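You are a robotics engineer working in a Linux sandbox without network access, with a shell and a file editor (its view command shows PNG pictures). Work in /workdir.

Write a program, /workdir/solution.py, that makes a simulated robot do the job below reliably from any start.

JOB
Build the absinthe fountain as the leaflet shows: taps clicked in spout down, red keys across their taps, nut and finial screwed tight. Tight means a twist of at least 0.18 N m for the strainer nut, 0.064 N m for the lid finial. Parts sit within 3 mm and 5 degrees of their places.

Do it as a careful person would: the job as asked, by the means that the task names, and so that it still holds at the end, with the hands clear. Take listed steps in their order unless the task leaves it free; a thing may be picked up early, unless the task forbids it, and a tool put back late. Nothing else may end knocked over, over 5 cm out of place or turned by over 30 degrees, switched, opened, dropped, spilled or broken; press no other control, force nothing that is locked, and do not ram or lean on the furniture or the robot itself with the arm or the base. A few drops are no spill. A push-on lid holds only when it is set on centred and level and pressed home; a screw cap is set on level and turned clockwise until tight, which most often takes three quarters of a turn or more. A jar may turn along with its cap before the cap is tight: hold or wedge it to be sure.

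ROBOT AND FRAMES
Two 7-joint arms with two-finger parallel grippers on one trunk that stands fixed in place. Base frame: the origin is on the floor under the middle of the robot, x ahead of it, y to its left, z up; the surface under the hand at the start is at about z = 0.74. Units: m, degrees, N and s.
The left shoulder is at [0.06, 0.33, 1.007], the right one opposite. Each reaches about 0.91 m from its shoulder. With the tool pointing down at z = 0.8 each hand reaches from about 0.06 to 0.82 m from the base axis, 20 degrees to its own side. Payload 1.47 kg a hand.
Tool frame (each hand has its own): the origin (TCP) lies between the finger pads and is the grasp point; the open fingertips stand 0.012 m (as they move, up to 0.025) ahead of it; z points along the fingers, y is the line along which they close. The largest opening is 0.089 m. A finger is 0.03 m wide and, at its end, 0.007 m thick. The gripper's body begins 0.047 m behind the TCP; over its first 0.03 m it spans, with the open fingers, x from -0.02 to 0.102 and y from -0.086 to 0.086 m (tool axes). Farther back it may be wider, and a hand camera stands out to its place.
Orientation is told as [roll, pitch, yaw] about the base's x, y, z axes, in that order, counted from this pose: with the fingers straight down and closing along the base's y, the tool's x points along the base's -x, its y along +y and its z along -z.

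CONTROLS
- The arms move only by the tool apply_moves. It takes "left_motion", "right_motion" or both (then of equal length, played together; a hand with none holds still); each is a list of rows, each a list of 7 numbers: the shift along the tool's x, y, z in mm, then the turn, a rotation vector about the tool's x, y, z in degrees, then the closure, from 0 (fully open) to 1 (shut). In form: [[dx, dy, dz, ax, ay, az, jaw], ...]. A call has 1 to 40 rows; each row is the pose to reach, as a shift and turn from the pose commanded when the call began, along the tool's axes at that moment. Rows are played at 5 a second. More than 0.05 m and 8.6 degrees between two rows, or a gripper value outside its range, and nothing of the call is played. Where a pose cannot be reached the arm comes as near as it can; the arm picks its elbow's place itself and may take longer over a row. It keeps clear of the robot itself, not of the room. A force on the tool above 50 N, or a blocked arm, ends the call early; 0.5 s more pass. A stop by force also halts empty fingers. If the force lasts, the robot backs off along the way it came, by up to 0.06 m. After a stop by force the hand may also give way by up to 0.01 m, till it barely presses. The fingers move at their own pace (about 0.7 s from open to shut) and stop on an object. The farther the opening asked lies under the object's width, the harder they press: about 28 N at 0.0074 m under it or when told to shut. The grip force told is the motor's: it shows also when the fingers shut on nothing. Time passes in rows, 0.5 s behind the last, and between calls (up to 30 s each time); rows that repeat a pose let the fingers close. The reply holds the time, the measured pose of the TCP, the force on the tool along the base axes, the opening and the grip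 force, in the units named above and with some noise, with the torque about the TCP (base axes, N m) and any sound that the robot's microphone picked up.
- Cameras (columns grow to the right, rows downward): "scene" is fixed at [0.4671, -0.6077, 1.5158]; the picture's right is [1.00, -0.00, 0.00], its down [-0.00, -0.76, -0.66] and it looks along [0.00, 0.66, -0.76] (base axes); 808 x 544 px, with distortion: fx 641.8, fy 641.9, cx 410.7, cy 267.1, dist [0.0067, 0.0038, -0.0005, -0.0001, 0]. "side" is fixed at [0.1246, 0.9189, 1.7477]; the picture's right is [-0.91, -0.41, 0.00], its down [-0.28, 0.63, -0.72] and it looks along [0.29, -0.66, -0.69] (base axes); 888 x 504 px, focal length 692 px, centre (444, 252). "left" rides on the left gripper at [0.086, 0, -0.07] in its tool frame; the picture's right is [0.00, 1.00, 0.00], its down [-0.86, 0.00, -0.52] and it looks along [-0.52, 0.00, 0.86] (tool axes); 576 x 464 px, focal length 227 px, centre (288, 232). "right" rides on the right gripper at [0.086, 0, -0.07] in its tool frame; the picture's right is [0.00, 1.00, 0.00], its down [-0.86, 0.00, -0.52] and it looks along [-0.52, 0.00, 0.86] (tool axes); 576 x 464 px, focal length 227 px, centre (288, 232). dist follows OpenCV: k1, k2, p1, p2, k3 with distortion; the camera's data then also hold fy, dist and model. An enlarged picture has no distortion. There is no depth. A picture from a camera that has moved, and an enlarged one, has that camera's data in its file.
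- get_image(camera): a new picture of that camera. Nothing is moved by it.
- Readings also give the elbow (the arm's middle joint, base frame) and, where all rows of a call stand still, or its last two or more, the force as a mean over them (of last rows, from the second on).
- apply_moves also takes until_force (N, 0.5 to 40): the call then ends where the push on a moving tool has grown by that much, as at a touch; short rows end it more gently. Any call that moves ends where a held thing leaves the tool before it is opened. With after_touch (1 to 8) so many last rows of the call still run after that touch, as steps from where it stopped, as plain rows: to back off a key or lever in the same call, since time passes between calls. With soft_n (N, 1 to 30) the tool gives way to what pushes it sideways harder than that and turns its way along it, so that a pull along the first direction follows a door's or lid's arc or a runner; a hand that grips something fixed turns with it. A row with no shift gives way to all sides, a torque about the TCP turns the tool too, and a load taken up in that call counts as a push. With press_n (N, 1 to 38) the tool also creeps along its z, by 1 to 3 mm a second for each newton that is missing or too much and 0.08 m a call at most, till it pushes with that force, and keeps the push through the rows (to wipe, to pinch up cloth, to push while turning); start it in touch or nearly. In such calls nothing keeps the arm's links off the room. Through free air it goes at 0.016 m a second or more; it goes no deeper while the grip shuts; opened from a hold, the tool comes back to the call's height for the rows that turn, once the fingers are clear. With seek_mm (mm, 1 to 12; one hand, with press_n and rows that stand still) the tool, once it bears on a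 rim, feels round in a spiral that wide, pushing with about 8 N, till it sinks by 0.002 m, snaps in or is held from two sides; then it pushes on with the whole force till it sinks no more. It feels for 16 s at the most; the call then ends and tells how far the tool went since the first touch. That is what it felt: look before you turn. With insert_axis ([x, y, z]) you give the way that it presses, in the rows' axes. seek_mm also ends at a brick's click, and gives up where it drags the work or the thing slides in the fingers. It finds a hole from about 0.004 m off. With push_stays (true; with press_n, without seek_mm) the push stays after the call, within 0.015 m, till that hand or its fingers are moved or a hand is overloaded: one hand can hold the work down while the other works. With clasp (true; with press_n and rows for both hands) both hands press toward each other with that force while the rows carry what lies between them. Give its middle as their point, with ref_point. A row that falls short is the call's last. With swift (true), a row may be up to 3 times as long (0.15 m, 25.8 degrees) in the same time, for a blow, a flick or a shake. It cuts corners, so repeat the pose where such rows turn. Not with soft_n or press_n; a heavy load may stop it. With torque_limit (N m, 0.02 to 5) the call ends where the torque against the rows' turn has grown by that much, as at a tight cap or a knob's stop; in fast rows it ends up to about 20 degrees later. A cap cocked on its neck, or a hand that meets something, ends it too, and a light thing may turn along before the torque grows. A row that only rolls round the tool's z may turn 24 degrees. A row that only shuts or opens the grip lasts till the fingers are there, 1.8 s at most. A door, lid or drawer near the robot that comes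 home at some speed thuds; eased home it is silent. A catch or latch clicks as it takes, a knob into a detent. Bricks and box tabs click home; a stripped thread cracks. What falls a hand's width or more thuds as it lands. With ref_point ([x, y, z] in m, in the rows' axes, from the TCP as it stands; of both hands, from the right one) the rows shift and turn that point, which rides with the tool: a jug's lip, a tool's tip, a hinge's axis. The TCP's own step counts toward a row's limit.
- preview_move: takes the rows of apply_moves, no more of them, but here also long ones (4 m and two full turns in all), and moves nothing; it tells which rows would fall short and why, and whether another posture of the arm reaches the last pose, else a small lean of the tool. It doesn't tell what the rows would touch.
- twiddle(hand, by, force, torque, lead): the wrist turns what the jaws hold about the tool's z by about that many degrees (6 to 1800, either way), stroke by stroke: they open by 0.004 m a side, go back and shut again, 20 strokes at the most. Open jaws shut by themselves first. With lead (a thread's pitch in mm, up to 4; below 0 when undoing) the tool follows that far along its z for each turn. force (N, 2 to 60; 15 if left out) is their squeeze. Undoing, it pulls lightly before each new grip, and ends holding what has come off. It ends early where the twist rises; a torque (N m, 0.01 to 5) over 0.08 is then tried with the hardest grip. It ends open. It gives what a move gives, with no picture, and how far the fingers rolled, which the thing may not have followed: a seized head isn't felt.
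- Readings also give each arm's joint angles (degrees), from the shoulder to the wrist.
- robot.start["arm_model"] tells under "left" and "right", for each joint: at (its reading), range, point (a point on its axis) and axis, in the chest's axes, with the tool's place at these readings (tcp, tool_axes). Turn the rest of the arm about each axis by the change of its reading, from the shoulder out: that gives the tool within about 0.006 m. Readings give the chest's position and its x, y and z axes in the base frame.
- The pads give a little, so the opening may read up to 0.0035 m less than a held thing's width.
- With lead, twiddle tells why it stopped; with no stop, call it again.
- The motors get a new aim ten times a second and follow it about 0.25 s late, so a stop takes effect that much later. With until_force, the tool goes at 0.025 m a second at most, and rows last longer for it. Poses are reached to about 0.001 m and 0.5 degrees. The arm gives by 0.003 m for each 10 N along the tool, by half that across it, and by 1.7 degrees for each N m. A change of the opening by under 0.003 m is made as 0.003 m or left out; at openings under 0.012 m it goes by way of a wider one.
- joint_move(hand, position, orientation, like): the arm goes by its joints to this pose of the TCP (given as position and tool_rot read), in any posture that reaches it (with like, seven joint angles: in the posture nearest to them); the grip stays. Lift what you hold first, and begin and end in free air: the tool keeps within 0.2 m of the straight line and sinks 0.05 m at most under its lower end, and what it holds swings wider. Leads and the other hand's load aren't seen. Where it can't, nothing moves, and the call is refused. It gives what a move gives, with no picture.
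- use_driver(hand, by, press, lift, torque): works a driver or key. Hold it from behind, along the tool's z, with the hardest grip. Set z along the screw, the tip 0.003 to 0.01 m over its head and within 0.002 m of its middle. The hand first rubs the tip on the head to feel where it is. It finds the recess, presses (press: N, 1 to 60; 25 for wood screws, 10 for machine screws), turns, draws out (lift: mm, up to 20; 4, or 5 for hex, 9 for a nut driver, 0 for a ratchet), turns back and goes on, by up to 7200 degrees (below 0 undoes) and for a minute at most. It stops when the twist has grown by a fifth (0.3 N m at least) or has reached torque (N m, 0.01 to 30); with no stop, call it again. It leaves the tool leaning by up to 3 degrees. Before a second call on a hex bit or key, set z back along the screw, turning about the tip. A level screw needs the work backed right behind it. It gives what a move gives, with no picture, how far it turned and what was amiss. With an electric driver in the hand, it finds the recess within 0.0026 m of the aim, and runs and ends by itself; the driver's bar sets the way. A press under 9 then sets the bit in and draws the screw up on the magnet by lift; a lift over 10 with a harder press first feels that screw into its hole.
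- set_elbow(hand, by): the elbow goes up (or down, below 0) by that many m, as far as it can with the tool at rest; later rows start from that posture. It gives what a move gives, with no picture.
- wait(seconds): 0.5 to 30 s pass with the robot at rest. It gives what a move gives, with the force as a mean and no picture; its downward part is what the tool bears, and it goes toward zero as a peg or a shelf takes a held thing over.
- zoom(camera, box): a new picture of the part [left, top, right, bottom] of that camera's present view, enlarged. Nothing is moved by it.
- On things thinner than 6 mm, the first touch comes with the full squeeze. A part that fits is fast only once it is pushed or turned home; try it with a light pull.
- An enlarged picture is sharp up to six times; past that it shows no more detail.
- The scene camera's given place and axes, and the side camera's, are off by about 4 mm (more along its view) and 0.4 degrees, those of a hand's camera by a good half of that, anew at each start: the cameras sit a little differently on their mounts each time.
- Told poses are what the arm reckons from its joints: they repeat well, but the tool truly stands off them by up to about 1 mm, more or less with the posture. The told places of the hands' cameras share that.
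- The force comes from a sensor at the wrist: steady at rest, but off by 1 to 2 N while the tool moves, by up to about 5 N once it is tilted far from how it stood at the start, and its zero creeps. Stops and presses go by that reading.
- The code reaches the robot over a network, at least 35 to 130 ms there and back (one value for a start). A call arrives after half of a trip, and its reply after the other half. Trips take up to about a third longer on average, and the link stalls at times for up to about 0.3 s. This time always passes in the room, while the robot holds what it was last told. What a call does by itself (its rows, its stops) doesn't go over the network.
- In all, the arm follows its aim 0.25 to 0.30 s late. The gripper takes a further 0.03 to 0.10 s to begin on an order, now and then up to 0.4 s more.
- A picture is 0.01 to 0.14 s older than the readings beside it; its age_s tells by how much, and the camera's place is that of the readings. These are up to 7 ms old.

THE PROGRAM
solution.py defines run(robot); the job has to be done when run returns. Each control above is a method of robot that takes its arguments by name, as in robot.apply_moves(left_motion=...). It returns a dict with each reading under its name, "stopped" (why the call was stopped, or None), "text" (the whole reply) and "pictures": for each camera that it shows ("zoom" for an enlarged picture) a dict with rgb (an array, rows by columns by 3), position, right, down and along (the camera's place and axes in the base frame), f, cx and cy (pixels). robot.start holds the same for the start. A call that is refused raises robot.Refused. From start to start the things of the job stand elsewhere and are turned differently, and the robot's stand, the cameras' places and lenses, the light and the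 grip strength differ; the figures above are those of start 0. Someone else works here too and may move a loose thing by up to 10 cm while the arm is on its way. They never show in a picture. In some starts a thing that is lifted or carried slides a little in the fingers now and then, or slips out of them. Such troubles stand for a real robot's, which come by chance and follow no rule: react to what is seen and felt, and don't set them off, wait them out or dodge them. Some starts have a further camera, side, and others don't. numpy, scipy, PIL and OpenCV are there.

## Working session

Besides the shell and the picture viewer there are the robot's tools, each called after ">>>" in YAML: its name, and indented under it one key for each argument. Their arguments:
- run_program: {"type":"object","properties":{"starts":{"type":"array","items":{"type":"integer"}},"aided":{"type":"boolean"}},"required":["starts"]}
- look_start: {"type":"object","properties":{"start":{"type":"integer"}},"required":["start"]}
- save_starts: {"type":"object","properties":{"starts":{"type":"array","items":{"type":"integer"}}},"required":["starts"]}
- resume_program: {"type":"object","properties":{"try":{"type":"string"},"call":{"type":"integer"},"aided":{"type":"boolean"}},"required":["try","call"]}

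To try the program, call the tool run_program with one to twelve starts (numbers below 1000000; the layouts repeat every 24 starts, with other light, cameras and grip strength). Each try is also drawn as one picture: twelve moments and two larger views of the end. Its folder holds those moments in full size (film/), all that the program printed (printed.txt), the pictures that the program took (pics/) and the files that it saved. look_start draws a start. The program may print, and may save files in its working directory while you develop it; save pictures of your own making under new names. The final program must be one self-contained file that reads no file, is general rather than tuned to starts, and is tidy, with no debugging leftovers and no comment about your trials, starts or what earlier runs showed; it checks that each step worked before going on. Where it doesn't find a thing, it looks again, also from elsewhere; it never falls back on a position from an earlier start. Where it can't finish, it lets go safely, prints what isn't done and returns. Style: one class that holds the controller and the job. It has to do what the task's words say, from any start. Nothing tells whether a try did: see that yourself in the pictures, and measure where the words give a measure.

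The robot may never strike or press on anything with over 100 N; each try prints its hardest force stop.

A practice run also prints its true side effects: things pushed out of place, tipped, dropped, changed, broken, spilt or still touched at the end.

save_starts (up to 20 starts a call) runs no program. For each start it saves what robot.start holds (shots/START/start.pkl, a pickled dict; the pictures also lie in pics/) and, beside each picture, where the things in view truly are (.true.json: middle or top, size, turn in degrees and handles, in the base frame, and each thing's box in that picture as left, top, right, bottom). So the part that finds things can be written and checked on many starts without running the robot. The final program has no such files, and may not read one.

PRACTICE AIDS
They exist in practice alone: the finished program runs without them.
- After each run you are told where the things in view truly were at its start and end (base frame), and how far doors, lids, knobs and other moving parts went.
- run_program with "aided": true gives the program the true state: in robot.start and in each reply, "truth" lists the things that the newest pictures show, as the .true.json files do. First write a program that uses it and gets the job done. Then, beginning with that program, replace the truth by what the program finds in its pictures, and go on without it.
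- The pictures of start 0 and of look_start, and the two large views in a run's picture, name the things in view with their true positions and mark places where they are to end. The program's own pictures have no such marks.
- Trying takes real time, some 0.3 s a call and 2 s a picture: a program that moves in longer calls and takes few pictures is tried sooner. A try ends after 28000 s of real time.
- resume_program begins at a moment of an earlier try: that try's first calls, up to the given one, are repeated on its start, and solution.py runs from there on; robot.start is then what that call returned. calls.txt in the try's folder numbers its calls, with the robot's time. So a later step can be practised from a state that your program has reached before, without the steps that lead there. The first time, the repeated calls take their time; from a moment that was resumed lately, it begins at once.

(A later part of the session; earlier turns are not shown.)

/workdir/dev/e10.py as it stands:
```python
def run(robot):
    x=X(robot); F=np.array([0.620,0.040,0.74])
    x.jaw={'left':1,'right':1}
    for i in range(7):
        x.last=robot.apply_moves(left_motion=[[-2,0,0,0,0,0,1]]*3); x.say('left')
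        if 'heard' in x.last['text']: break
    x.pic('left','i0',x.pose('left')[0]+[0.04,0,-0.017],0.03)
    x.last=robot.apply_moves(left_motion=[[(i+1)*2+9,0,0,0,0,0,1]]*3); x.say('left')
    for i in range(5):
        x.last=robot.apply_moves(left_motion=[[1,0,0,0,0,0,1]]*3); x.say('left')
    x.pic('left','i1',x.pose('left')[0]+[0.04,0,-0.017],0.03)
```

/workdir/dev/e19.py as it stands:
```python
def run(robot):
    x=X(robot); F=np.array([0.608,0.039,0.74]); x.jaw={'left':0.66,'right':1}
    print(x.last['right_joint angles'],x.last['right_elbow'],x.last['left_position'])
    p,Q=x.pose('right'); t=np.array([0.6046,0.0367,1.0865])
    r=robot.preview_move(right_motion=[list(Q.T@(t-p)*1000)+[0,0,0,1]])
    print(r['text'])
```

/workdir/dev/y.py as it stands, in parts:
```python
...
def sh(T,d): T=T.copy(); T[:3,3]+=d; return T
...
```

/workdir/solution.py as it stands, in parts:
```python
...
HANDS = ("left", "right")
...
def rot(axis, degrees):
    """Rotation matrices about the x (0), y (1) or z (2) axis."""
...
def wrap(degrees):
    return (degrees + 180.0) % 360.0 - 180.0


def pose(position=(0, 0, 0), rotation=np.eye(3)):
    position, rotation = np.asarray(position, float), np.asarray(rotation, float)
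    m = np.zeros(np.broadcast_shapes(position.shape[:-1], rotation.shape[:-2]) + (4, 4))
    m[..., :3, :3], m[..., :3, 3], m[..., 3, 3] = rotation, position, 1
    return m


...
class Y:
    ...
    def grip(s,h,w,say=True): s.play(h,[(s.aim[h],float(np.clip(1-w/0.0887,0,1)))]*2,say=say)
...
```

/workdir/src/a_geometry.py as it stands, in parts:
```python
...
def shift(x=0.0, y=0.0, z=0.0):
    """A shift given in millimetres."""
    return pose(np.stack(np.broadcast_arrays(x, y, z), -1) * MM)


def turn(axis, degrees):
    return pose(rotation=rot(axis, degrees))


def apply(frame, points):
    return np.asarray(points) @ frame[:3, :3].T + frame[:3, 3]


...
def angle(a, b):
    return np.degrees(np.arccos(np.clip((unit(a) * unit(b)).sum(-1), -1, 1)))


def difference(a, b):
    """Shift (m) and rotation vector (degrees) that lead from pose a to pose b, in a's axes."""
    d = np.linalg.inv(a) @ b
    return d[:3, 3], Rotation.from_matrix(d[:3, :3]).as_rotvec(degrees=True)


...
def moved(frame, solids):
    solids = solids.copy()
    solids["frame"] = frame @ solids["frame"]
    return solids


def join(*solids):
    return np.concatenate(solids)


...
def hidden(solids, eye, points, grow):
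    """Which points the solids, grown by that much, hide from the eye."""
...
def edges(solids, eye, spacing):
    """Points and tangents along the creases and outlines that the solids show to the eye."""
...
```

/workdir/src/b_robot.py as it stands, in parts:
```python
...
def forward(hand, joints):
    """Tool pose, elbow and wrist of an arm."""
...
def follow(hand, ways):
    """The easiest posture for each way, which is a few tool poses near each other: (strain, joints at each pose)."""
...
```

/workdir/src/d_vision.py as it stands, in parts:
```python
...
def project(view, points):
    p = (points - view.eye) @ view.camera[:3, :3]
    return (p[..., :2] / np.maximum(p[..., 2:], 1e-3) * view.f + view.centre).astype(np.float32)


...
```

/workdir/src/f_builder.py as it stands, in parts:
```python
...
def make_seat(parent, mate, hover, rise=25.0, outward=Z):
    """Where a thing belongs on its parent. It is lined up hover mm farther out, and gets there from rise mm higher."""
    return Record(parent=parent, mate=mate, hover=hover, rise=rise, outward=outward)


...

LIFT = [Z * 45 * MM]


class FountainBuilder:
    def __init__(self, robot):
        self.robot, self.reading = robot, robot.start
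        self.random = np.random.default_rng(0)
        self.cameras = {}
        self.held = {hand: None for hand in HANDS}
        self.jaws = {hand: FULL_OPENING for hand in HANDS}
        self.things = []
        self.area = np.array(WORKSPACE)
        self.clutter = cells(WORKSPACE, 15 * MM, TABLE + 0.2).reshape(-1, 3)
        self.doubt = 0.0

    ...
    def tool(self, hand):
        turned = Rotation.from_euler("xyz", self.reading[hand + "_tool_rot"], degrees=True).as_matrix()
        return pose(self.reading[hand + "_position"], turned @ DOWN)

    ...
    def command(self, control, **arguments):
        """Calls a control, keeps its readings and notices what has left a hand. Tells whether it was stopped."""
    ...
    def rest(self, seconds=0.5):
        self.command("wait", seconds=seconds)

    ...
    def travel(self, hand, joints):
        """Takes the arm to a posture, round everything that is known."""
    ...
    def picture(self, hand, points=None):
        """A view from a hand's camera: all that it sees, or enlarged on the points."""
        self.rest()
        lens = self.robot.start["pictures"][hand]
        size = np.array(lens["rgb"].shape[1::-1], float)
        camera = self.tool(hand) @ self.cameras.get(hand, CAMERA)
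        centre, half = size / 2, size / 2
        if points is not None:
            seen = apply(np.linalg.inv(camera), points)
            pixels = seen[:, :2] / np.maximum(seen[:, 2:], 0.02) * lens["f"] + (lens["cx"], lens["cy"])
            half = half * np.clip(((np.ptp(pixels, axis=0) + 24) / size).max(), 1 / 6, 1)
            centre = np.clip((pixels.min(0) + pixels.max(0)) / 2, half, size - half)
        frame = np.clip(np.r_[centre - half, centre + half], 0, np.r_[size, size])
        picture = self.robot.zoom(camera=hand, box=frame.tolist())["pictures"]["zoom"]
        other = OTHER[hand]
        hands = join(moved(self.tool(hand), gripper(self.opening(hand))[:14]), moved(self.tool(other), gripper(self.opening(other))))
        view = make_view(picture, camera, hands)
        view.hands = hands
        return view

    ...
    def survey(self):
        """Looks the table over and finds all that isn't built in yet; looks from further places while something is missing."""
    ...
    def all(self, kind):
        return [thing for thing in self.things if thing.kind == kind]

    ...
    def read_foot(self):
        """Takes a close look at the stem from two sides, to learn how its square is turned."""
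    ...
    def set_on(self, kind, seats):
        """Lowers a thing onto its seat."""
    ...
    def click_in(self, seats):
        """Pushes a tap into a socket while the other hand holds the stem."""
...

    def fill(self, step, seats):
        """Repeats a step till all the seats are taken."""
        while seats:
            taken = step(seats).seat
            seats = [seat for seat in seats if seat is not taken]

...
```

```bash
cd /workdir; head -12 runs/037_start6/calls.txt | cut -c1-200; tail -3 runs/037_start6/calls.txt | cut -c1-200; ls runs/037_start6/pics | head; cat runs/037_start6/printed.txt; du -sh runs; df -h /workdir | tail -1; sed -n 1,60p dev/y.py
```

```text
1 3.5 s joint_move
2 6.9 s joint_move
3 8.6 s joint_move
4 8.6 s zoom
5 10.6 s joint_move
6 10.6 s zoom
7 10.7 s zoom
8 10.7 s zoom
9 11.9 s joint_move
10 12.0 s zoom
11 13.8 s joint_move
12 15.4 s joint_move
18 19.2 s joint_move
19 19.2 s zoom
20 21.3 s joint_move
000_left.json
000_left.png
000_right.json
000_right.png
000_scene.json
000_scene.png
000_side.json
000_side.png
005_zoom.json
005_zoom.png
clock 21.3 real 17.90646719932556
563M	runs
/dev/vda        252G  2.1G   80G   3% /
import cv2, pickle, math
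from scipy.spatial.transform import Rotation as Rot
R0=np.diag([-1.,1.,-1.]); UP=np.array([0,0,1.])
def Qy(yaw,pitch=0): return rot(2,yaw)@rot(1,pitch)@R0
def at(pt,Q,d): return np.array(pt,float)-Q[:,2]*d
def sh(T,d): T=T.copy(); T[:3,3]+=d; return T
def spin(T,C,deg,dz=0): return pose(C+UP*dz,rot(2,deg))@pose(-C)@T
class Y:
    def __init__(s,robot,jaw):
        s.r=robot; s.last=robot.start; s.jaw=jaw; s.aim={h:s.tool(h) for h in HANDS}; s.n=0
    def tool(s,h): return pose(s.last[h+'_position'],Rot.from_euler('xyz',s.last[h+'_tool_rot'],degrees=True).as_matrix()@R0)
    def play(s,h,rows,say=True,**kw):
        inv=np.linalg.inv(s.aim[h]); m=[[float(v) for v in [*(inv@T)[:3,3]*1000,*Rot.from_matrix((inv@T)[:3,:3]).as_rotvec(degrees=True),j]] for T,j in rows]
        s.last=s.r.apply_moves(**{h+'_motion':m},**kw); s.aim[h]=rows[-1][0]; s.jaw[h]=rows[-1][1]
        if say: s.say(h)
        if s.last['stopped'] or 'press_n' in kw:
            T=s.tool(h); f=T[:3,:3].T@s.last[h+'_ft_force']; s.aim[h]=T@pose(-f*[0.00015,0.00015,0.0003])
        return s.last
    def go(s,h,*way,step=0.04,turn=8.,hold=0,**kw):
        rows=[];T=s.aim[h]
        for U in way:
            rv=Rot.from_matrix(T[:3,:3].T@U[:3,:3]).as_rotvec(); d=U[:3,3]-T[:3,3]
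            n=max(1,math.ceil(max(np.linalg.norm(d)/step,np.degrees(np.linalg.norm(rv))/turn)))
            rows+=[(pose(T[:3,3]+d*i/n,T[:3,:3]@Rot.from_rotvec(rv*i/n).as_matrix()),s.jaw[h]) for i in range(1,n+1)]; T=U
        rows+=[rows[-1]]*hold
        for i in range(0,len(rows),40):
            if s.play(h,rows[i:i+40],**kw)['stopped']: break
    def grip(s,h,w,say=True): s.play(h,[(s.aim[h],float(np.clip(1-w/0.0887,0,1)))]*2,say=say)
    def say(s,h):
        L=s.last; T=s.tool(h)
        print(f"{L['clock']} {h[0]} z={T[2,3]:.4f} e={np.round((T[:3,3]-s.aim[h][:3,3])*1000,1)} a={np.round(Rot.from_matrix(T[:3,:3]@s.aim[h][:3,:3].T).as_rotvec(degrees=True),1)} F={L[h+'_ft_force']} M={L[h+'_moment']} w={L[h+'_grip_width']}",(L['stopped'] or '')[:getattr(s,'sl',60)],*[l[:200] for l in L['text'].split('\n')[19:] if not l.startswith(('chest','left','right','stopped in'))])
    def hop(s,h,T,K=1):
        S=np.array([0.06,0.33*SIDE[h],1.007]); n,q,e=inverse(h,S,T[None],2.)
        ok=((q>JOINT_LOW+5)&(q<JOINT_HIGH-5)).all(1); q,e=q[ok],e[ok]
        like=q[np.argmin(-e[:,2]*300+np.abs(q[:,4])*0.3+np.maximum(0,np.abs(q[:,6])-130))]
        s.last=s.r.joint_move(hand=h,position=[float(v) for v in T[:3,3]],orientation=[float(v) for v in Rot.from_matrix(T[:3,:3]@R0).as_euler('xyz',degrees=True)],like=[float(v) for v in like]); s.aim[h]=T; s.say(h)
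    def look(s,h,pt,dist,Q): return pose(np.array(pt)-Q@(np.array([0.086,0,-0.07])+dist*np.array([-0.517,0,0.856])),Q)
    def pic(s,cam,name,pt=None,half=None):
        box=None
        if pt is not None:
            if cam in HANDS:
                T=s.tool(cam); Q=T[:3,:3]; c=T[:3,3]+Q@[0.086,0,-0.07]; A=Q@[-0.517,0,0.856]; Rr=Q[:,1]; D=np.cross(A,Rr); f=227.1; cx,cy=288,232; W,H=576,464
            else:
                P=s.r.get_image(camera=cam)['pictures'][cam]; c=P['position'];A=P['along'];Rr=P['right'];D=P['down'];f=P['f'];cx=P['cx'];cy=P['cy'];H,W=P['rgb'].shape[:2]
            d=np.array(pt)-c; z=d@A; u=cx+f*(d@Rr)/z; v=cy+f*(d@D)/z; hw=min(f*half/z,W/2-1);hh=hw*H/W;u=np.clip(u,hw,W-hw);v=np.clip(v,hh,H-hh);box=[u-hw,v-hh,u+hw,v+hh]
        r=s.r.zoom(camera=cam,box=[float(b) for b in box]) if box is not None else s.r.get_image(camera=cam)
        P=dict(r['pictures']['zoom' if box is not None else cam]); cv2.imwrite(f'x_{name}.png',P['rgb'][...,::-1])
        P['read']={k:v for k,v in s.last.items() if k not in('pictures','text')}; P['box']=box; P['cam']=cam
        pickle.dump(P,open(f'x_{name}.pkl','wb')); return P
```

```bash
cd /workdir; python3 - <<'E'
p='src/f_builder.py'; s=open(p).read()
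s=s.replace('''        self.cameras = {}
''','''        self.lenses = {hand: robot.start["pictures"][hand] for hand in HANDS}
        self.cameras = {}
''').replace('''lens = self.robot.start["pictures"][hand]''','''lens = self.lenses[hand]''')
a=s.index('    def fill(self, step, seats):')
s=s[:a]+'''    def built(self, kind):
        return [thing for thing in self.all(kind) if thing.built]

    def seats(self, kind):
        """The free seats for a kind."""
        foot = self.all("foot")[0]
        if kind == "tap":
            seats = [make_seat(self.built("hub")[0], turn(2, a) @ shift(70.5, 0, 13) @ turn(2, 180), 18, 35, rot(2, a) @ X)
                     for a in (0, 90, 180, 270)]
        elif kind == "key":
            seats = [make_seat(tap, shift(z=-4) @ turn(2, 90), 19) for tap in self.built("tap")]
        elif kind == "finial":
            seats = [make_seat(self.built("lid")[0], shift(z=39), 16)]
        else:
            height, *way = ON_THE_STEM[kind]
            seats = [make_seat(foot, shift(z=height), *way)]
        return [seat for seat in seats
                if all(np.linalg.norm((thing.pose - seat.parent.pose @ seat.mate)[:3, 3]) > 0.02 for thing in self.built(kind))]

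    def step(self, kind):
        if not self.things:
            self.survey()
        elif kind == "foot":
            self.read_foot()
        elif kind == "tap":
            self.click_in(self.seats(kind))
        else:
            self.set_on(kind, self.seats(kind))

    def build(self):
        for kind in LEAFLET:
            while len(self.built(kind)) < COUNT.get(kind, 1):
                self.step(kind)


def run(robot):
    FountainBuilder(robot).build()
'''
s=s.replace('''LIFT = [Z * 45 * MM]
''','''LIFT = [Z * 45 * MM]
LEAFLET = ("foot", "sleeve", "hub", "tap", "key", "seal", "bowl", "nut", "lid", "finial")
# The height of a part's seat over the table, how far above it the part is lined up, and from how much higher it comes (mm).
ON_THE_STEM = {"sleeve": (40, 159), "hub": (140, 59), "seal": (170, 29), "bowl": (178, 21), "nut": (183, 16, 75), "lid": (257, 11)}
''')
open(p,'w').write(s)
E
cat > dev/wrap.py <<'E'


# ================= development wrapper
import pickle, base64, time, zlib, traceback, re
LOG = open("log.txt", "w")
class Proxy:
    def __init__(s, robot, n=0):
        s._r, s.n, s.Refused = robot, n, robot.Refused
        s.start = robot.start
    def __getattr__(s, name):
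        f = getattr(s._r, name)
        def call(**kw):
            s.n += 1
            try: L = f(**kw)
            except s.Refused as e:
                log(f"#{s.n} {name} REFUSED {e}"); raise
            if name not in ("zoom", "wait"):
                hs = [h for h in HANDS if h + "_motion" in kw or kw.get("hand") == h]
                t = " | ".join(f"{h[0]} p={np.round(np.array(L[h+'_position'])*1000,1).tolist()} r={L[h+'_tool_rot']} F={L[h+'_ft_force']} M={L[h+'_moment']} w={L[h+'_grip_width']*1000:.1f}" for h in hs)
                rows = [kw[h + "_motion"] for h in hs if h + "_motion" in kw]
                ex = {k: v for k, v in kw.items() if k not in ("left_motion", "right_motion", "hand", "position", "orientation", "like")}
                log(f"#{s.n} {L['clock']} {name[:5]} {[(len(r), np.round(r[-1],1).tolist()) for r in rows] or ''} {ex or ''} {t} {(L['stopped'] or '')[:70]} {' '.join(re.findall('heard.*', L['text']))}".replace(", ", ","))
            return L
        return call
def log(t): LOG.write(t + "\n"); LOG.flush()
def overlay(view, bodies):
    im = (255 * (view.rgb / 255.) ** (1 / 1.3)).astype(np.uint8).copy()
    for k, b in enumerate(bodies):
        p, _ = edges(moved(b.pose, b.solids), view.eye, max(0.5 * MM, 5 * np.linalg.norm(b.pose[:3, 3] - view.eye) / view.f))
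        p = p[((p - view.eye) @ view.camera[:3, 2] > 0.01)]
        p = p[~hidden(view.blockers, view.eye, p, 0.3 * MM)]
        for u, w in project(view, p) + 0.5:
            if 0 <= u < im.shape[1] - 1 and 0 <= w < im.shape[0] - 1: im[int(w):int(w) + 2, int(u):int(u) + 2] = [(0, 255, 0), (0, 200, 255), (255, 0, 255)][k % 3]
    return im
_make_view = make_view
def make_view(picture, camera, blockers):
    v = _make_view(picture, camera, blockers); v.rgb = picture["rgb"]; v.lens = {k: picture[k] for k in ("f", "cx", "cy")}; return v
class Dev(FountainBuilder):
    k = 0
    def measure(self, views, things, bodies):
        before = [b.pose.copy() for b in bodies]
        import copy; b0 = copy.deepcopy(bodies)
        super().measure(views, things, bodies)
        self.k += 1; name = f"m{self.robot.n:04d}_{self.k % 100:02d}_{things[0].kind}"
        ims = [overlay(v, bodies) for v in views]; H = max(i.shape[0] for i in ims)
        cv2.imwrite(name + ".jpg", np.hstack([np.pad(i, ((0, H - i.shape[0]), (0, 0), (0, 0))) for i in ims])[..., ::-1])
        pickle.dump(([dict(rgb=cv2.imencode(".jpg", v.rgb, [1, 97])[1], lens=v.lens, camera=v.camera, blockers=v.blockers, hands=v.hands) for v in views], b0), open(name + ".pkl", "wb"))
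        log(f"   {name} " + " ".join(f"q={b.quality:.2f}/{b.seen} d={np.round((apply(b.pose,b.pivot)-apply(p,b.pivot))/MM,1).tolist()} r={np.round(Rotation.from_matrix(b.pose[:3,:3]@p[:3,:3].T).as_rotvec(degrees=True),1).tolist()}" for b, p in zip(bodies, before)).replace(", ", ","))
    def report(self, text):
        super().report(text); log("== " + text)
    def take(self, plan):
        f = lambda s: f"{s.hand} lean {angle(s.tool[:3,2],-Z):.0f} cost {s.cost:.1f}"
        log(f"== take {plan.thing.kind} at {np.round(plan.thing.pose[:3,3],3)} w={plan.pick.grip.width} {f(plan.pick)} -> {f(plan.put)}")
        return super().take(plan)
    def step(self, kind):
        state = {k: v for k, v in self.__dict__.items() if k not in ("robot", "reading")}
        state["lenses"] = {h: dict(l, rgb=np.zeros(l["rgb"].shape[:2] + (0,))) for h, l in self.lenses.items()}
        pickle.dump((self.robot.n, state), open(f"s{self.robot.n:04d}_{kind}.pkl", "wb"))
        log(f"== step {kind} at call {self.robot.n} clock {self.reading['clock']} real {time.time()-T0:.0f} cpu {time.process_time():.0f}")
        if kind == UNTIL: raise KeyboardInterrupt
        super().step(kind)
UNTIL = None; STATE = None; T0 = time.time()
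def main(b): b.build()
def run(robot):
    if STATE:
        n, state = pickle.loads(zlib.decompress(base64.b64decode(STATE)))
        b = Dev.__new__(Dev); b.__dict__.update(state); b.robot = Proxy(robot, n); b.reading = robot.start
    else: b = Dev(Proxy(robot))
    try: main(b)
    except KeyboardInterrupt: pass
    except Exception: t = traceback.format_exc(); log(t); print(t[-500:])
    print(f"calls {b.robot.n} real {time.time()-T0:.0f} cpu {time.process_time():.0f}")
E
cat > dev/build.py <<'E'
"""build.py [final] [until=kind] [state=runs/.../sNNNN_kind.pkl] [main=dev/file.py]"""
import sys,glob,zlib,base64
o=dict(a.split('=') if '=' in a else (a,1) for a in sys.argv[1:])
s=''.join(open(f).read() for f in sorted(glob.glob('/workdir/src/*.py')))
if 'final' not in o:
    s+=open('/workdir/dev/wrap.py').read()
    if 'until' in o: s+=f"UNTIL={o['until']!r}\n"
    if 'state' in o: s+=f"STATE={base64.b64encode(zlib.compress(open(glob.glob(o['state'])[0],'rb').read())).decode()!r}\n"
    if 'main' in o: s+=open(o['main']).read()
compile(s,'solution.py','exec'); open('/workdir/solution.py','w').write(s); print(len(s),'bytes',s.count('\n'),'lines')
E
python3 dev/build.py until=nut
```

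```text
79928 bytes 1598 lines
```

>>> run_program:
  starts: [1,4]

```text
start 1: the program ran to its end; ended at 145 s after 76 calls; force stops 0; side effects: af stem is still touched; picture: runs/038_start1/film.png
truly, at the start (base frame, m): stem sleeve middle [0.758, -0.152, 0.79], turned -146.0 degrees; tap hub middle [0.515, -0.19, 0.755], turned 87.0 degrees; tap key middle [0.365, -0.269, 0.756], turned -74.0 degrees; tap key middle [0.474, -0.392, 0.756], turned -118.0 degrees; tap key middle [0.525, -0.257, 0.756], turned 75.0 degrees; tap key middle [0.661, -0.167, 0.756], turned -70.0 degrees; bowl seal middle [0.572, -0.321, 0.744], turned 132.0 degrees; fountain bowl middle [0.625, 0.091, 0.782], turned 80.0 degrees; fountain lid middle [0.631, 0.269, 0.765], turned 161.0 degrees; drip tap middle [0.418, 0.15, 0.761], turned -89.0 degrees; drip tap middle [0.419, 0.098, 0.761], turned -89.0 degrees; drip tap middle [0.419, 0.046, 0.761], turned -89.0 degrees; drip tap middle [0.42, -0.006, 0.761], turned -89.0 degrees; strainer nut middle [0.768, -0.081, 0.752], turned 64.0 degrees; lid finial middle [0.684, -0.259, 0.751], turned -122.0 degrees; tap holder middle [0.425, 0.072, 0.748], turned -89.0 degrees
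truly, at the end (base frame, m): stem sleeve middle [0.62, -0.06, 0.839], turned -131.0 degrees; tap hub middle [0.515, -0.19, 0.755], turned 87.0 degrees; tap key middle [0.365, -0.269, 0.756], turned -74.0 degrees; tap key middle [0.474, -0.392, 0.756], turned -118.0 degrees; tap key middle [0.525, -0.257, 0.756], turned 75.0 degrees; tap key middle [0.661, -0.167, 0.756], turned -70.0 degrees; bowl seal middle [0.572, -0.321, 0.744], turned 132.0 degrees; fountain bowl middle [0.625, 0.091, 0.782], turned 80.0 degrees; fountain lid middle [0.631, 0.269, 0.765], turned 161.0 degrees; drip tap middle [0.418, 0.15, 0.761], turned -89.0 degrees; drip tap middle [0.419, 0.098, 0.761], turned -89.0 degrees; drip tap middle [0.419, 0.046, 0.761], turned -89.0 degrees; drip tap middle [0.42, -0.006, 0.761], turned -89.0 degrees; strainer nut middle [0.768, -0.081, 0.752], turned 64.0 degrees; lid finial middle [0.684, -0.259, 0.751], turned -122.0 degrees; fountain foot middle [0.62, -0.06, 0.837], turned -90.0 degrees
uild()
                 ~~~~~~~^^
  File "solution.py", line 1521, in build
    self.step(kind)
    ~~~~~~~~~^^^^^^
  File "solution.py", line 1586, in step
    super().step(kind)
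    ~~~~~~~~~~~~^^^^^^
  File "solution.py", line 1516, in step
    self.set_on(kind, self.seats(kind))
    ~~~~~~~~~~~^^^^^^^^^^^^^^^^^^^^^^^^
  File "solution.py", line 1452, in set_on
    raise Setback(f"the {kind} stops {short:.0f} mm short of its seat")
<run_path>.Setback: the sleeve stops 10 mm short of its seat

calls 76 real 155 cpu 44

start 4: the program ran to its end; ended at 137 s after 83 calls; force stops 0; side effects: af stem is still touched; picture: runs/038_start4/film.png
truly, at the start (base frame, m): stem sleeve middle [0.755, 0.083, 0.79], turned 53.0 degrees; tap hub middle [0.715, -0.256, 0.755], turned 108.0 degrees; tap key middle [0.557, -0.11, 0.756], turned -80.0 degrees; tap key middle [0.504, 0.089, 0.756], turned 47.0 degrees; tap key middle [0.691, -0.129, 0.756], turned 142.0 degrees; tap key middle [0.49, -0.132, 0.756], turned 76.0 degrees; bowl seal middle [0.584, -0.183, 0.744], turned -6.0 degrees; fountain bowl middle [0.682, 0.237, 0.782], turned 176.0 degrees; fountain lid middle [0.545, 0.344, 0.765], turned 89.0 degrees; drip tap middle [0.439, 0.303, 0.761], turned -90.0 degrees; drip tap middle [0.439, 0.251, 0.761], turned -90.0 degrees; drip tap middle [0.439, 0.199, 0.761], turned -90.0 degrees; drip tap middle [0.439, 0.147, 0.761], turned -90.0 degrees; strainer nut middle [0.717, -0.046, 0.752], turned 38.0 degrees; lid finial middle [0.658, -0.072, 0.751], turned 2.0 degrees; tap holder middle [0.445, 0.225, 0.748], turned -90.0 degrees
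truly, at the end (base frame, m): stem sleeve middle [0.62, 0.092, 0.944], turned 34.0 degrees; tap hub middle [0.715, -0.256, 0.755], turned 108.0 degrees; tap key middle [0.557, -0.11, 0.756], turned -80.0 degrees; tap key middle [0.504, 0.089, 0.756], turned 47.0 degrees; tap key middle [0.691, -0.129, 0.756], turned 142.0 degrees; tap key middle [0.49, -0.132, 0.756], turned 76.0 degrees; bowl seal middle [0.584, -0.183, 0.744], turned -6.0 degrees; fountain bowl middle [0.682, 0.237, 0.782], turned 176.0 degrees; fountain lid middle [0.545, 0.344, 0.765], turned 89.0 degrees; drip tap middle [0.439, 0.303, 0.761], turned -90.0 degrees; drip tap middle [0.439, 0.251, 0.761], turned -90.0 degrees; drip tap middle [0.439, 0.199, 0.761], turned -90.0 degrees; drip tap middle [0.439, 0.147, 0.761], turned -90.0 degrees; strainer nut middle [0.717, -0.046, 0.752], turned 38.0 degrees; lid finial middle [0.658, -0.072, 0.751], turned 2.0 degrees; fountain foot middle [0.62, 0.09, 0.837], turned -90.0 degrees
ild()
                 ~~~~~~~^^
  File "solution.py", line 1521, in build
    self.step(kind)
    ~~~~~~~~~^^^^^^
  File "solution.py", line 1586, in step
    super().step(kind)
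    ~~~~~~~~~~~~^^^^^^
  File "solution.py", line 1516, in step
    self.set_on(kind, self.seats(kind))
    ~~~~~~~~~~~^^^^^^^^^^^^^^^^^^^^^^^^
  File "solution.py", line 1452, in set_on
    raise Setback(f"the {kind} stops {short:.0f} mm short of its seat")
<run_path>.Setback: the sleeve stops 113 mm short of its seat

calls 83 real 143 cpu 41
```

```bash
cd /workdir; ls runs/038_start1 | tr '\n' ' '; grep -v "joint" runs/038_start1/log.txt | head -60 | cut -c1-250; echo; grep -v joint runs/038_start4/log.txt | grep -A30 "== take" | cut -c1-250 | head -32
```

```text
calls.txt film film.png log.txt m0043_01_foot.jpg m0043_01_foot.pkl m0043_02_foot.jpg m0043_02_foot.pkl m0043_03_foot.jpg m0043_03_foot.pkl m0043_04_foot.jpg m0043_04_foot.pkl m0043_05_foot.jpg m0043_05_foot.pkl m0043_06_foot.jpg m0043_06_foot.pkl m0053_07_sleeve.jpg m0053_07_sleeve.pkl m0068_08_sleeve.jpg m0068_08_sleeve.pkl m0073_09_sleeve.jpg m0073_09_sleeve.pkl pics printed.txt s0000_foot.pkl s0035_foot.pkl s0043_sleeve.pkl solution.py == step foot at call 0 clock 0.0 real 0 cpu 1
== step foot at call 35 clock 70.5 real 80 cpu 34
   m0043_01_foot q=0.67/620 d=[-0.4,-0.3,-0.2] r=[0.0,0.0,-0.6]
   m0043_02_foot q=0.67/642 d=[-0.4,-0.3,-0.2] r=[0.0,0.0,-13.6]
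   m0043_03_foot q=0.58/633 d=[-0.6,-0.3,-0.0] r=[0.0,0.0,-3.1]
   m0043_04_foot q=0.57/635 d=[-0.6,-0.3,0.1] r=[0.0,0.0,0.1]
   m0043_05_foot q=0.59/639 d=[-0.8,-0.3,-0.1] r=[0.0,0.0,6.4]
   m0043_06_foot q=0.67/640 d=[-0.5,-0.4,-0.1] r=[0.0,0.0,12.4]
== step sleeve at call 43 clock 80.8 real 90 cpu 37
== take sleeve at [ 0.758 -0.153  0.74 ] w=31.6 right lean 50 cost 1.5 -> right lean 50 cost 1.2
#51 100.7 apply [(2,[-0.0,-0.0,-0.0,-0.0,-0.0,0.0,0.4])]  r p=[707.6,-166.6,865.2] r=[-0.1,49.9,-164.9] F=[1.3,0.2,1.7] M=[-0.06,0.29,0.05] w=50.1  
   m0053_07_sleeve q=0.77/214 d=[-0.1,0.1,0.1] r=[0.0,0.0,0.0]
#54 102.8 apply [(1,[0.6,-0.5,5.4,-0.2,0.1,0.1,0.4])]  r p=[711.9,-165.2,862.6] r=[0.2,50.2,-165.0] F=[2.0,-0.3,1.9] M=[-0.02,0.35,0.11] w=50.1  
#55 103.8 apply [(2,[0.0,0.0,0.0,-0.0,0.0,0.0,0.5])]  r p=[711.5,-164.9,861.8] r=[0.3,50.2,-164.9] F=[1.6,0.0,1.8] M=[-0.03,0.34,0.07] w=45.9  
#56 106.4 apply [(10,[0.3,-0.1,47.0,0.2,-0.2,0.1,0.5])] {'until_force': 6} r p=[747.3,-155.1,832.1] r=[-0.3,49.9,-165.3] F=[1.4,0.3,2.4] M=[-0.08,0.37,0.05] w=45.9  
#57 107.7 apply [(4,[-0.6,0.3,7.5,-0.1,0.1,-0.2,0.5])] {'until_force': 6} r p=[752.5,-154.2,826.7] r=[-0.3,49.8,-165.3] F=[1.3,0.2,2.0] M=[-0.06,0.32,0.03] w=45.9  
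#58 108.9 apply [(2,[0.0,0.0,-0.0,0.0,-0.0,0.0,1.0])]  r p=[752.6,-154.0,827.7] r=[0.3,50.2,-164.9] F=[1.6,0.3,4.2] M=[-0.05,0.36,0.03] w=31.2  
#59 111.0 apply [(8,[34.6,0.2,-28.8,0.0,-0.0,0.0,1.0])]  r p=[752.6,-154.1,871.6] r=[0.3,50.2,-164.9] F=[1.4,0.1,0.7] M=[-0.05,0.31,0.05] w=31.2  
   m0068_08_sleeve q=0.71/159 d=[1.1,1.0,-0.2] r=[0.0,0.0,-0.3] q=0.86/202 d=[0.7,0.3,-0.1] r=[0.5,-0.3,0.2]
#69 126.2 apply [(5,[-17.8,-0.7,17.4,-0.5,-0.6,-0.1,1.0])]  r p=[617.3,-61.6,1025.6] r=[0.6,49.2,-148.3] F=[1.2,0.7,0.5] M=[-0.14,0.26,0.02] w=31.2  
   m0073_09_sleeve q=0.67/202 d=[-0.2,0.1,0.0] r=[0.0,0.0,-0.5] q=0.85/216 d=[-0.1,0.0,-0.1] r=[0.1,0.4,0.0]
#74 129.6 apply [(1,[-1.2,0.1,-0.9,-0.7,0.5,0.5,1.0])]  r p=[615.7,-62.5,1026.0] r=[1.0,49.9,-148.8] F=[1.1,1.0,0.5] M=[-0.19,0.26,-0.01] w=31.2  
#75 138.1 apply [(40,[-60.8,-0.9,51.4,0.1,-0.1,0.1,1.0])] {'until_force': 5} r p=[615.6,-62.4,945.2] r=[0.9,49.8,-148.8] F=[1.3,0.6,0.6] M=[-0.14,0.28,0.03] w=31.2  
#76 144.8 apply [(33,[-59.7,-0.7,51.0,0.0,-0.1,0.1,1.0])] {'until_force': 5} r p=[615.5,-62.2,876.4] r=[0.3,49.7,-149.3] F=[0.6,-0.3,0.3] M=[-0.08,0.23,0.08] w=31.2 stopped in row 31 (right hand): the force on the tool changed by as mu 
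Traceback (most recent call last):
  File "solution.py", line 1594, in run
    try: main(b)
         ~~~~^^^
  File "solution.py", line 1588, in main
    def main(b): b.build()
                 ~~~~~~~^^
  File "solution.py", line 1521, in build
    self.step(kind)
    ~~~~~~~~~^^^^^^
  File "solution.py", line 1586, in step
    super().step(kind)
    ~~~~~~~~~~~~^^^^^^
  File "solution.py", line 1516, in step
    self.set_on(kind, self.seats(kind))
    ~~~~~~~~~~~^^^^^^^^^^^^^^^^^^^^^^^^
  File "solution.py", line 1452, in set_on
    raise Setback(f"the {kind} stops {short:.0f} mm short of its seat")
<run_path>.Setback: the sleeve stops 10 mm short of its seat


== take sleeve at [0.757 0.084 0.74 ] w=31.6 right lean 50 cost 1.8 -> right lean 50 cost 1.2
#50 96.0 apply [(2,[-0.0,0.0,-0.0,-0.0,-0.0,0.0,0.4])]  r p=[722.5,45.1,865.3] r=[-0.1,49.8,-132.2] F=[-0.1,-0.5,0.2] M=[0.02,0.0,-0.01] w=50.0  
   m0052_07_sleeve q=0.69/224 d=[-0.8,-0.1,0.1] r=[0.0,0.0,0.0]
#53 98.3 apply [(1,[-0.5,-1.0,4.7,0.1,0.2,-0.1,0.4])]  r p=[723.5,47.9,860.9] r=[-0.2,50.3,-131.9] F=[0.2,-0.8,0.5] M=[0.01,0.02,0.04] w=50.0  
#54 99.4 apply [(2,[0.0,0.0,-0.0,-0.0,0.0,0.0,0.5])]  r p=[723.1,48.5,861.5] r=[-0.2,50.4,-131.8] F=[-0.1,-0.4,0.3] M=[0.01,-0.02,0.0] w=46.0  
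#55 102.0 apply [(10,[0.2,1.0,46.9,-0.4,-0.4,0.1,0.5])] {'until_force': 6} r p=[748.4,74.9,831.5] r=[0.4,49.6,-131.8] F=[0.0,-0.6,0.4] M=[0.03,0.0,0.0] w=46.0  
#56 103.5 apply [(4,[0.1,-0.4,7.6,0.2,0.4,0.1,0.5])] {'until_force': 6} r p=[751.8,79.1,826.8] r=[0.3,50.1,-131.8] F=[-0.1,-0.5,0.4] M=[0.01,0.0,-0.01] w=46.0  
#57 104.9 apply [(2,[0.0,-0.0,0.0,-0.0,-0.0,-0.0,1.0])]  r p=[751.9,79.5,826.8] r=[-0.2,50.1,-132.2] F=[-0.4,-0.2,0.2] M=[0.03,0.03,0.0] w=31.6  
#58 107.2 apply [(8,[34.5,-0.1,-28.9,0.0,-0.0,0.0,1.0])]  r p=[752.1,79.4,871.8] r=[-0.1,50.1,-132.2] F=[0.1,-0.3,-1.1] M=[0.02,-0.01,-0.01] w=31.6  
   m0066_08_sleeve q=0.51/172 d=[2.7,3.4,-0.0] r=[0.0,0.0,-0.1] q=0.88/217 d=[-0.2,-0.2,-0.1] r=[-0.5,-0.4,0.5]
#67 120.1 apply [(5,[-16.1,-1.4,19.0,-0.1,-0.1,1.0,1.0])]  r p=[618.7,90.3,1025.1] r=[-0.6,49.8,-152.0] F=[0.0,-0.1,-0.9] M=[-0.01,-0.01,-0.02] w=31.6  
   m0071_09_sleeve q=0.57/139 d=[-1.7,0.4,0.5] r=[0.0,0.0,-0.2] q=0.88/234 d=[0.0,0.3,-0.0] r=[1.0,0.1,-0.5]
#72 123.8 apply [(1,[-0.7,-0.8,-1.2,-0.0,-0.4,-0.9,1.0])]  r p=[617.2,90.2,1025.6] r=[-0.3,49.4,-151.3] F=[0.1,-0.5,-0.8] M=[0.03,0.02,0.02] w=31.6  
   m0076_10_sleeve q=0.55/155 d=[0.0,0.2,0.4] r=[0.0,0.0,-0.1] q=0.87/230 d=[0.0,0.0,-0.0] r=[0.1,-0.0,0.0]
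#77 127.5 apply [(1,[0.6,-0.6,-0.6,-0.4,0.1,-0.4,1.0])]  r p=[616.6,90.9,1026.4] r=[0.4,49.6,-150.7] F=[-0.1,-0.2,-1.0] M=[0.0,-0.02,-0.02] w=31.6  
   m0081_11_sleeve q=0.57/151 d=[0.1,0.1,0.3] r=[0.0,0.0,-0.2] q=0.87/229 d=[-0.0,0.0,0.1] r=[-0.2,0.0,0.1]
#82 131.2 apply [(1,[0.0,0.1,0.3,-0.2,0.0,0.3,1.0])]  r p=[616.6,90.8,1026.6] r=[0.4,49.6,-150.8] F=[0.0,-0.2,-1.0] M=[0.0,-0.02,-0.01] w=31.6  
#83 137.1 apply [(40,[-60.4,-0.3,51.6,-0.1,0.0,0.2,1.0])] {'until_force': 5} r p=[616.8,90.3,980.4] r=[0.4,49.5,-150.7] F=[-0.5,-0.4,-1.0] M=[-0.03,0.05,-0.01] w=31.6 stopped in row 26 (right hand): the force on the tool changed by as mu 
Traceback (most recent call last):
  File "solution.py", line 1594, in run
    try: main(b)
         ~~~~^^^
  File "solution.py", line 1588, in main
    def main(b): b.build()
                 ~~~~~~~^^
  File "solution.py", line 1521, in build
    self.step(kind)
    ~~~~~~~~~^^^^^^
  File "solution.py", line 1586, in step
    super().step(kind)
    ~~~~~~~~~~~~^^^^^^
```

```bash
cd /workdir; cat > dev/sh.py <<'E'
import sys,glob,cv2,numpy as np
# sh.py width cols files...
W=int(sys.argv[1]); cols=int(sys.argv[2]); fs=[f for a in sys.argv[3:] for f in sorted(glob.glob(a))]
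o=[]
for f in fs:
    i=cv2.imread(f); i=cv2.resize(i,(W,int(i.shape[0]*W/i.shape[1])),interpolation=cv2.INTER_AREA)
    cv2.putText(i,f.split('/')[-2][:3]+'/'+f.split('/')[-2][9:]+' '+f.split('/')[-1][:-4],(3,14),0,0.5,(0,255,255),1); o.append(i)
H=max(i.shape[0] for i in o); o=[np.pad(i,((0,H-i.shape[0]),(0,0),(0,0))) for i in o]
while len(o)%cols: o.append(np.zeros_like(o[0]))
cv2.imwrite('/workdir/tmp/s.png',np.vstack([np.hstack(o[i:i+cols]) for i in range(0,len(o),cols)]))
E
grep foot runs/038_start4/log.txt | head; python3 dev/sh.py 1400 1 runs/038_start4/m00*01_foot.jpg runs/038_start4/m0081*.jpg
```

```text
== step foot at call 0 clock 0.0 real 0 cpu 1
== step foot at call 34 clock 63.8 real 71 cpu 29
   m0042_01_foot q=0.61/500 d=[-0.4,-0.6,-0.1] r=[0.0,0.0,-0.7]
   m0042_02_foot q=0.61/500 d=[-0.4,-0.6,-0.1] r=[0.0,0.0,-14.9]
   m0042_03_foot q=0.55/499 d=[-0.3,-0.5,0.0] r=[0.0,0.0,-16.1]
   m0042_04_foot q=0.52/499 d=[-0.3,-0.5,0.2] r=[0.0,0.0,3.1]
   m0042_05_foot q=0.52/501 d=[-0.3,-0.5,0.1] r=[0.0,0.0,2.5]
   m0042_06_foot q=0.61/501 d=[-0.3,-0.5,0.1] r=[0.0,0.0,12.5]
```

View /workdir/tmp/s.png

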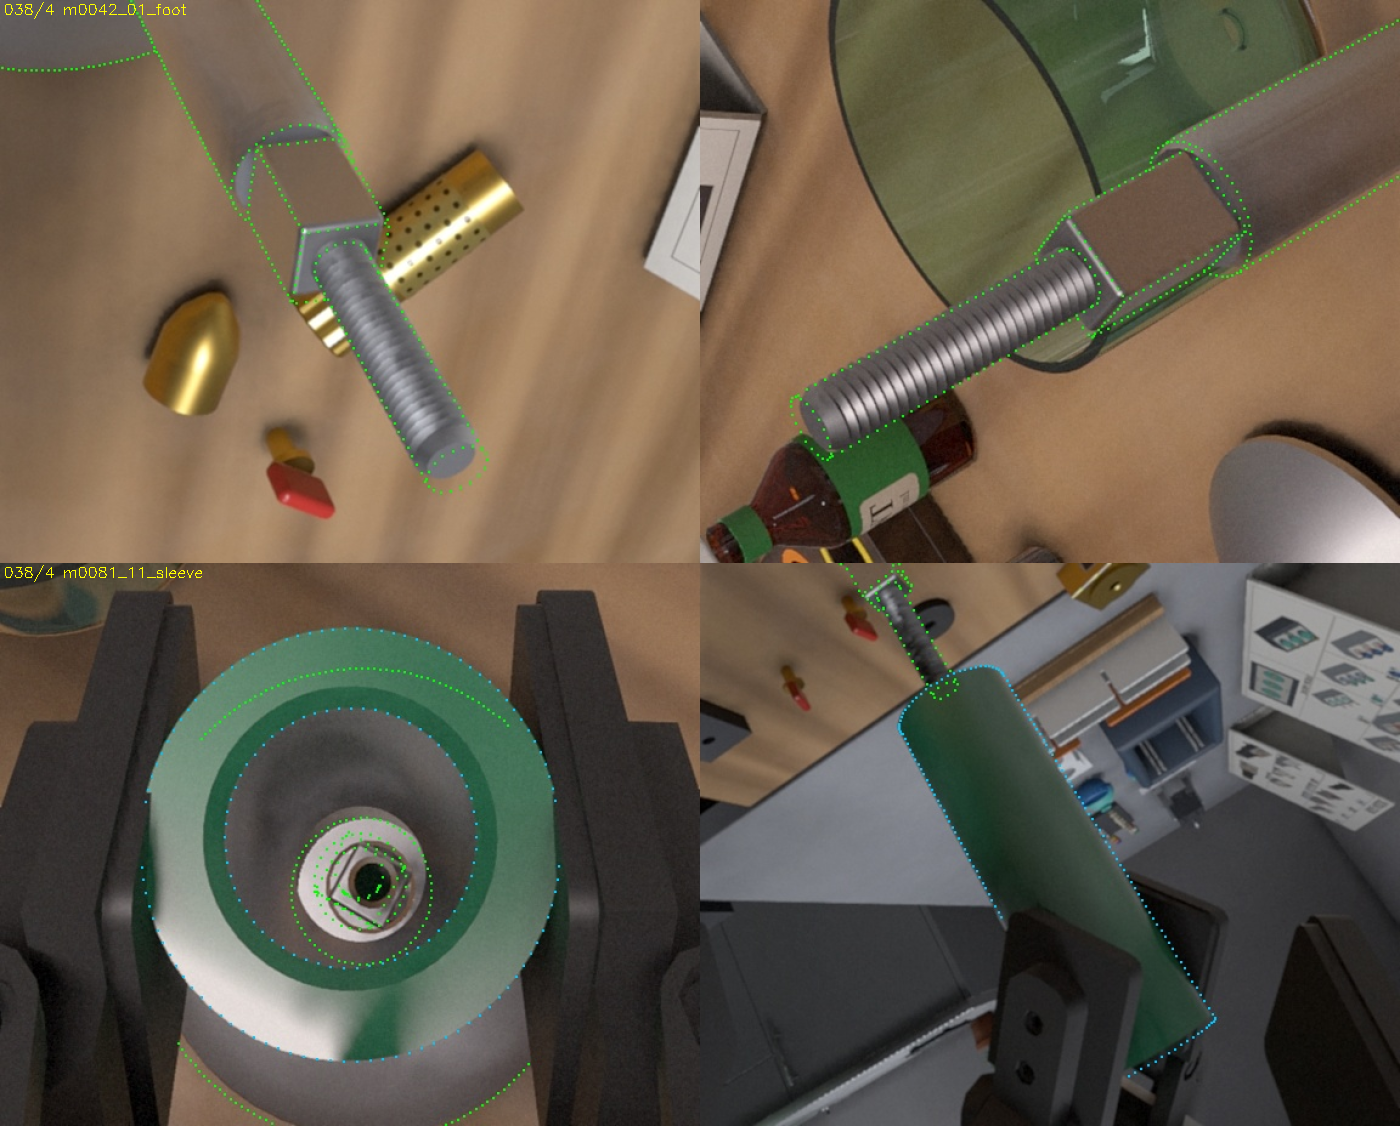

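```bash
cd /workdir; cat > dev/m1.py <<'E'
def main(b):
    h="right"; r=b.robot
    T=pose((0.6,-0.05,1.0),rot(2,200)@rot(1,30)@DOWN); b.clutter=b.clutter[:1]
    b.travel("left",follow("left",pose((0.36,0.48,1.12),rot(2,200)@rot(1,10)@DOWN)[None,None])[1][0,0])
    q=follow(h,T[None,None])[1][0,0]; b.travel(h,q); aim=forward(h,q)[0]
    def err(): d,a=difference(aim,b.tool(h)); return np.round(aim[:3,:3]@d/MM,1).tolist()+np.round(a,1).tolist()
    def show(t):
        e=[err()]
        for i in range(3): b.rest(); e.append(err())
        print(t,*e,sep=' ')
    show('joint')
    for d,n,kw in [((0,0,-20),4,{}),((0,0,-5),1,{}),((0,0,-5),3,{}),((1,0,0),1,{}),((0,1,0),1,{}),((-1,-1,0),2,{}),((0,0,0),2,{}),((0,0,-20),10,dict(until_force=5)),((0,0,-3),3,dict(until_force=5)),((0,0,-3),3,dict(until_force=5)),((0,0,30),3,{}),((20,0,0),4,{}),((0,20,0),4,{})]:
        g=pose(np.array(d)*MM)@aim; dd,_=difference(aim,g)
        b.command("apply_moves",right_motion=[[*(dd/MM*(i+1)/n).tolist(),0,0,0,0] for i in range(n)],**kw); aim=g; show((d,n))
E
python3 dev/build.py main=dev/m1.py
```

```text
80924 bytes 1611 lines
```

>>> run_program:
  starts: [1]

```text
start 1: the program ran to its end; ended at 68 s after 59 calls; force stops 0; side effects: none; picture: runs/039_start1/film.png
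truly, at the start (base frame, m): stem sleeve middle [0.758, -0.152, 0.79], turned -146.0 degrees; tap hub middle [0.515, -0.19, 0.755], turned 87.0 degrees; tap key middle [0.365, -0.269, 0.756], turned -74.0 degrees; tap key middle [0.474, -0.392, 0.756], turned -118.0 degrees; tap key middle [0.525, -0.257, 0.756], turned 75.0 degrees; tap key middle [0.661, -0.167, 0.756], turned -70.0 degrees; bowl seal middle [0.572, -0.321, 0.744], turned 132.0 degrees; fountain bowl middle [0.625, 0.091, 0.782], turned 80.0 degrees; fountain lid middle [0.631, 0.269, 0.765], turned 161.0 degrees; drip tap middle [0.418, 0.15, 0.761], turned -89.0 degrees; drip tap middle [0.419, 0.098, 0.761], turned -89.0 degrees; drip tap middle [0.419, 0.046, 0.761], turned -89.0 degrees; drip tap middle [0.42, -0.006, 0.761], turned -89.0 degrees; strainer nut middle [0.768, -0.081, 0.752], turned 64.0 degrees; lid finial middle [0.684, -0.259, 0.751], turned -122.0 degrees; tap holder middle [0.425, 0.072, 0.748], turned -89.0 degrees
truly, at the end (base frame, m): stem sleeve middle [0.758, -0.152, 0.79], turned -146.0 degrees; tap hub middle [0.515, -0.19, 0.755], turned 87.0 degrees; tap key middle [0.365, -0.269, 0.756], turned -74.0 degrees; tap key middle [0.474, -0.392, 0.756], turned -118.0 degrees; tap key middle [0.525, -0.257, 0.756], turned 75.0 degrees; tap key middle [0.661, -0.167, 0.756], turned -70.0 degrees; bowl seal middle [0.572, -0.321, 0.744], turned 132.0 degrees; fountain bowl middle [0.625, 0.091, 0.782], turned 80.0 degrees; fountain lid middle [0.631, 0.269, 0.765], turned 161.0 degrees; drip tap middle [0.418, 0.15, 0.761], turned -89.0 degrees; drip tap middle [0.419, 0.098, 0.761], turned -89.0 degrees; drip tap middle [0.419, 0.046, 0.761], turned -89.0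 degrees; drip tap middle [0.42, -0.006, 0.761], turned -89.0 degrees; strainer nut middle [0.768, -0.081, 0.752], turned 64.0 degrees; lid finial middle [0.684, -0.259, 0.751], turned -122.0 degrees; fountain foot middle [0.62, -0.06, 0.837], turned -90.0 degrees
joint [0.1, -0.5, -0.6, -0.1, -0.3, 0.2] [-0.2, -0.4, -0.2, -0.1, -0.2, -0.0] [-0.1, -0.3, -0.2, -0.1, -0.2, -0.0] [-0.2, -0.3, -0.2, -0.1, -0.2, -0.0]
((0, 0, -20), 4) [0.0, -0.0, -0.4, -0.1, -0.3, -0.0] [0.0, 0.1, 0.1, -0.1, -0.2, -0.0] [0.0, 0.1, -0.0, -0.1, -0.2, -0.0] [0.0, 0.1, -0.0, -0.1, -0.2, -0.0]
((0, 0, -5), 1) [0.3, 0.1, -0.1, -0.1, -0.2, -0.0] [0.3, 0.1, 0.2, -0.1, -0.2, -0.0] [0.3, 0.1, 0.2, -0.1, -0.2, -0.0] [0.3, 0.1, 0.2, -0.1, -0.2, -0.0]
((0, 0, -5), 3) [0.3, 0.1, 0.3, -0.1, -0.2, -0.0] [0.2, 0.1, 0.3, -0.1, -0.2, -0.0] [0.2, 0.1, 0.3, -0.1, -0.2, -0.0] [0.2, 0.1, 0.3, -0.1, -0.2, -0.0]
((1, 0, 0), 1) [0.2, -0.4, 0.3, -0.1, -0.2, -0.0] [0.2, -0.3, 0.3, -0.1, -0.2, -0.0] [0.2, -0.3, 0.3, -0.1, -0.2, -0.0] [0.2, -0.3, 0.3, -0.1, -0.2, -0.0]
((0, 1, 0), 1) [-0.3, -0.0, 0.4, -0.1, -0.2, -0.0] [-0.3, -0.0, 0.3, -0.1, -0.2, -0.0] [-0.3, -0.0, 0.3, -0.1, -0.2, -0.0] [-0.3, -0.0, 0.3, -0.1, -0.2, -0.0]
((-1, -1, 0), 2) [0.3, 0.2, 0.2, -0.1, -0.2, -0.0] [0.3, 0.3, 0.2, -0.1, -0.2, -0.0] [0.3, 0.3, 0.2, -0.1, -0.2, -0.0] [0.3, 0.3, 0.2, -0.1, -0.2, -0.0]
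((0, 0, 0), 2) [0.3, 0.3, 0.2, -0.1, -0.2, -0.0] [0.3, 0.3, 0.2, -0.1, -0.2, -0.0] [0.3, 0.3, 0.2, -0.1, -0.2, -0.0] [0.3, 0.3, 0.2, -0.1, -0.2, -0.0]
((0, 0, -20), 10) [0.0, -0.0, -0.2, -0.1, -0.2, -0.0] [0.0, 0.1, -0.0, -0.1, -0.2, -0.0] [0.0, 0.1, -0.0, -0.1, -0.2, -0.0] [0.0, 0.1, -0.0, -0.1, -0.2, -0.0]
((0, 0, -3), 3) [0.2, 0.3, -0.3, -0.1, -0.2, -0.0] [0.2, 0.3, -0.1, -0.1, -0.2, -0.0] [0.2, 0.3, -0.2, -0.1, -0.2, -0.0] [0.2, 0.4, -0.2, -0.1, -0.2, -0.0]
((0, 0, -3), 3) [0.1, 0.3, 0.7, -0.1, -0.2, -0.0] [0.1, 0.3, 0.7, -0.1, -0.2, -0.0] [0.1, 0.3, 0.7, -0.1, -0.2, -0.0] [0.1, 0.3, 0.7, -0.1, -0.2, -0.0]
((0, 0, 30), 3) [-0.3, 0.1, -0.5, -0.1, -0.3, -0.0] [-0.3, 0.1, -0.4, -0.1, -0.2, -0.0] [-0.3, 0.2, -0.4, -0.1, -0.2, -0.0] [-0.3, 0.2, -0.4, -0.1, -0.2, -0.0]
((20, 0, 0), 4) [0.1, -0.2, 0.2, -0.1, -0.2, -0.0] [-0.2, -0.2, 0.2, -0.1, -0.2, -0.0] [-0.2, -0.2, 0.2, -0.1, -0.2, -0.0] [-0.2, -0.1, 0.2, -0.1, -0.2, -0.0]
((0, 20, 0), 4) [0.1, 0.5, 0.1, -0.1, -0.2, -0.0] [0.0, 0.3, 0.2, -0.1, -0.2, -0.0] [0.0, 0.3, 0.1, -0.1, -0.2, -0.0] [0.0, 0.3, 0.2, -0.1, -0.2, -0.0]
calls 59 real 39 cpu 1
```

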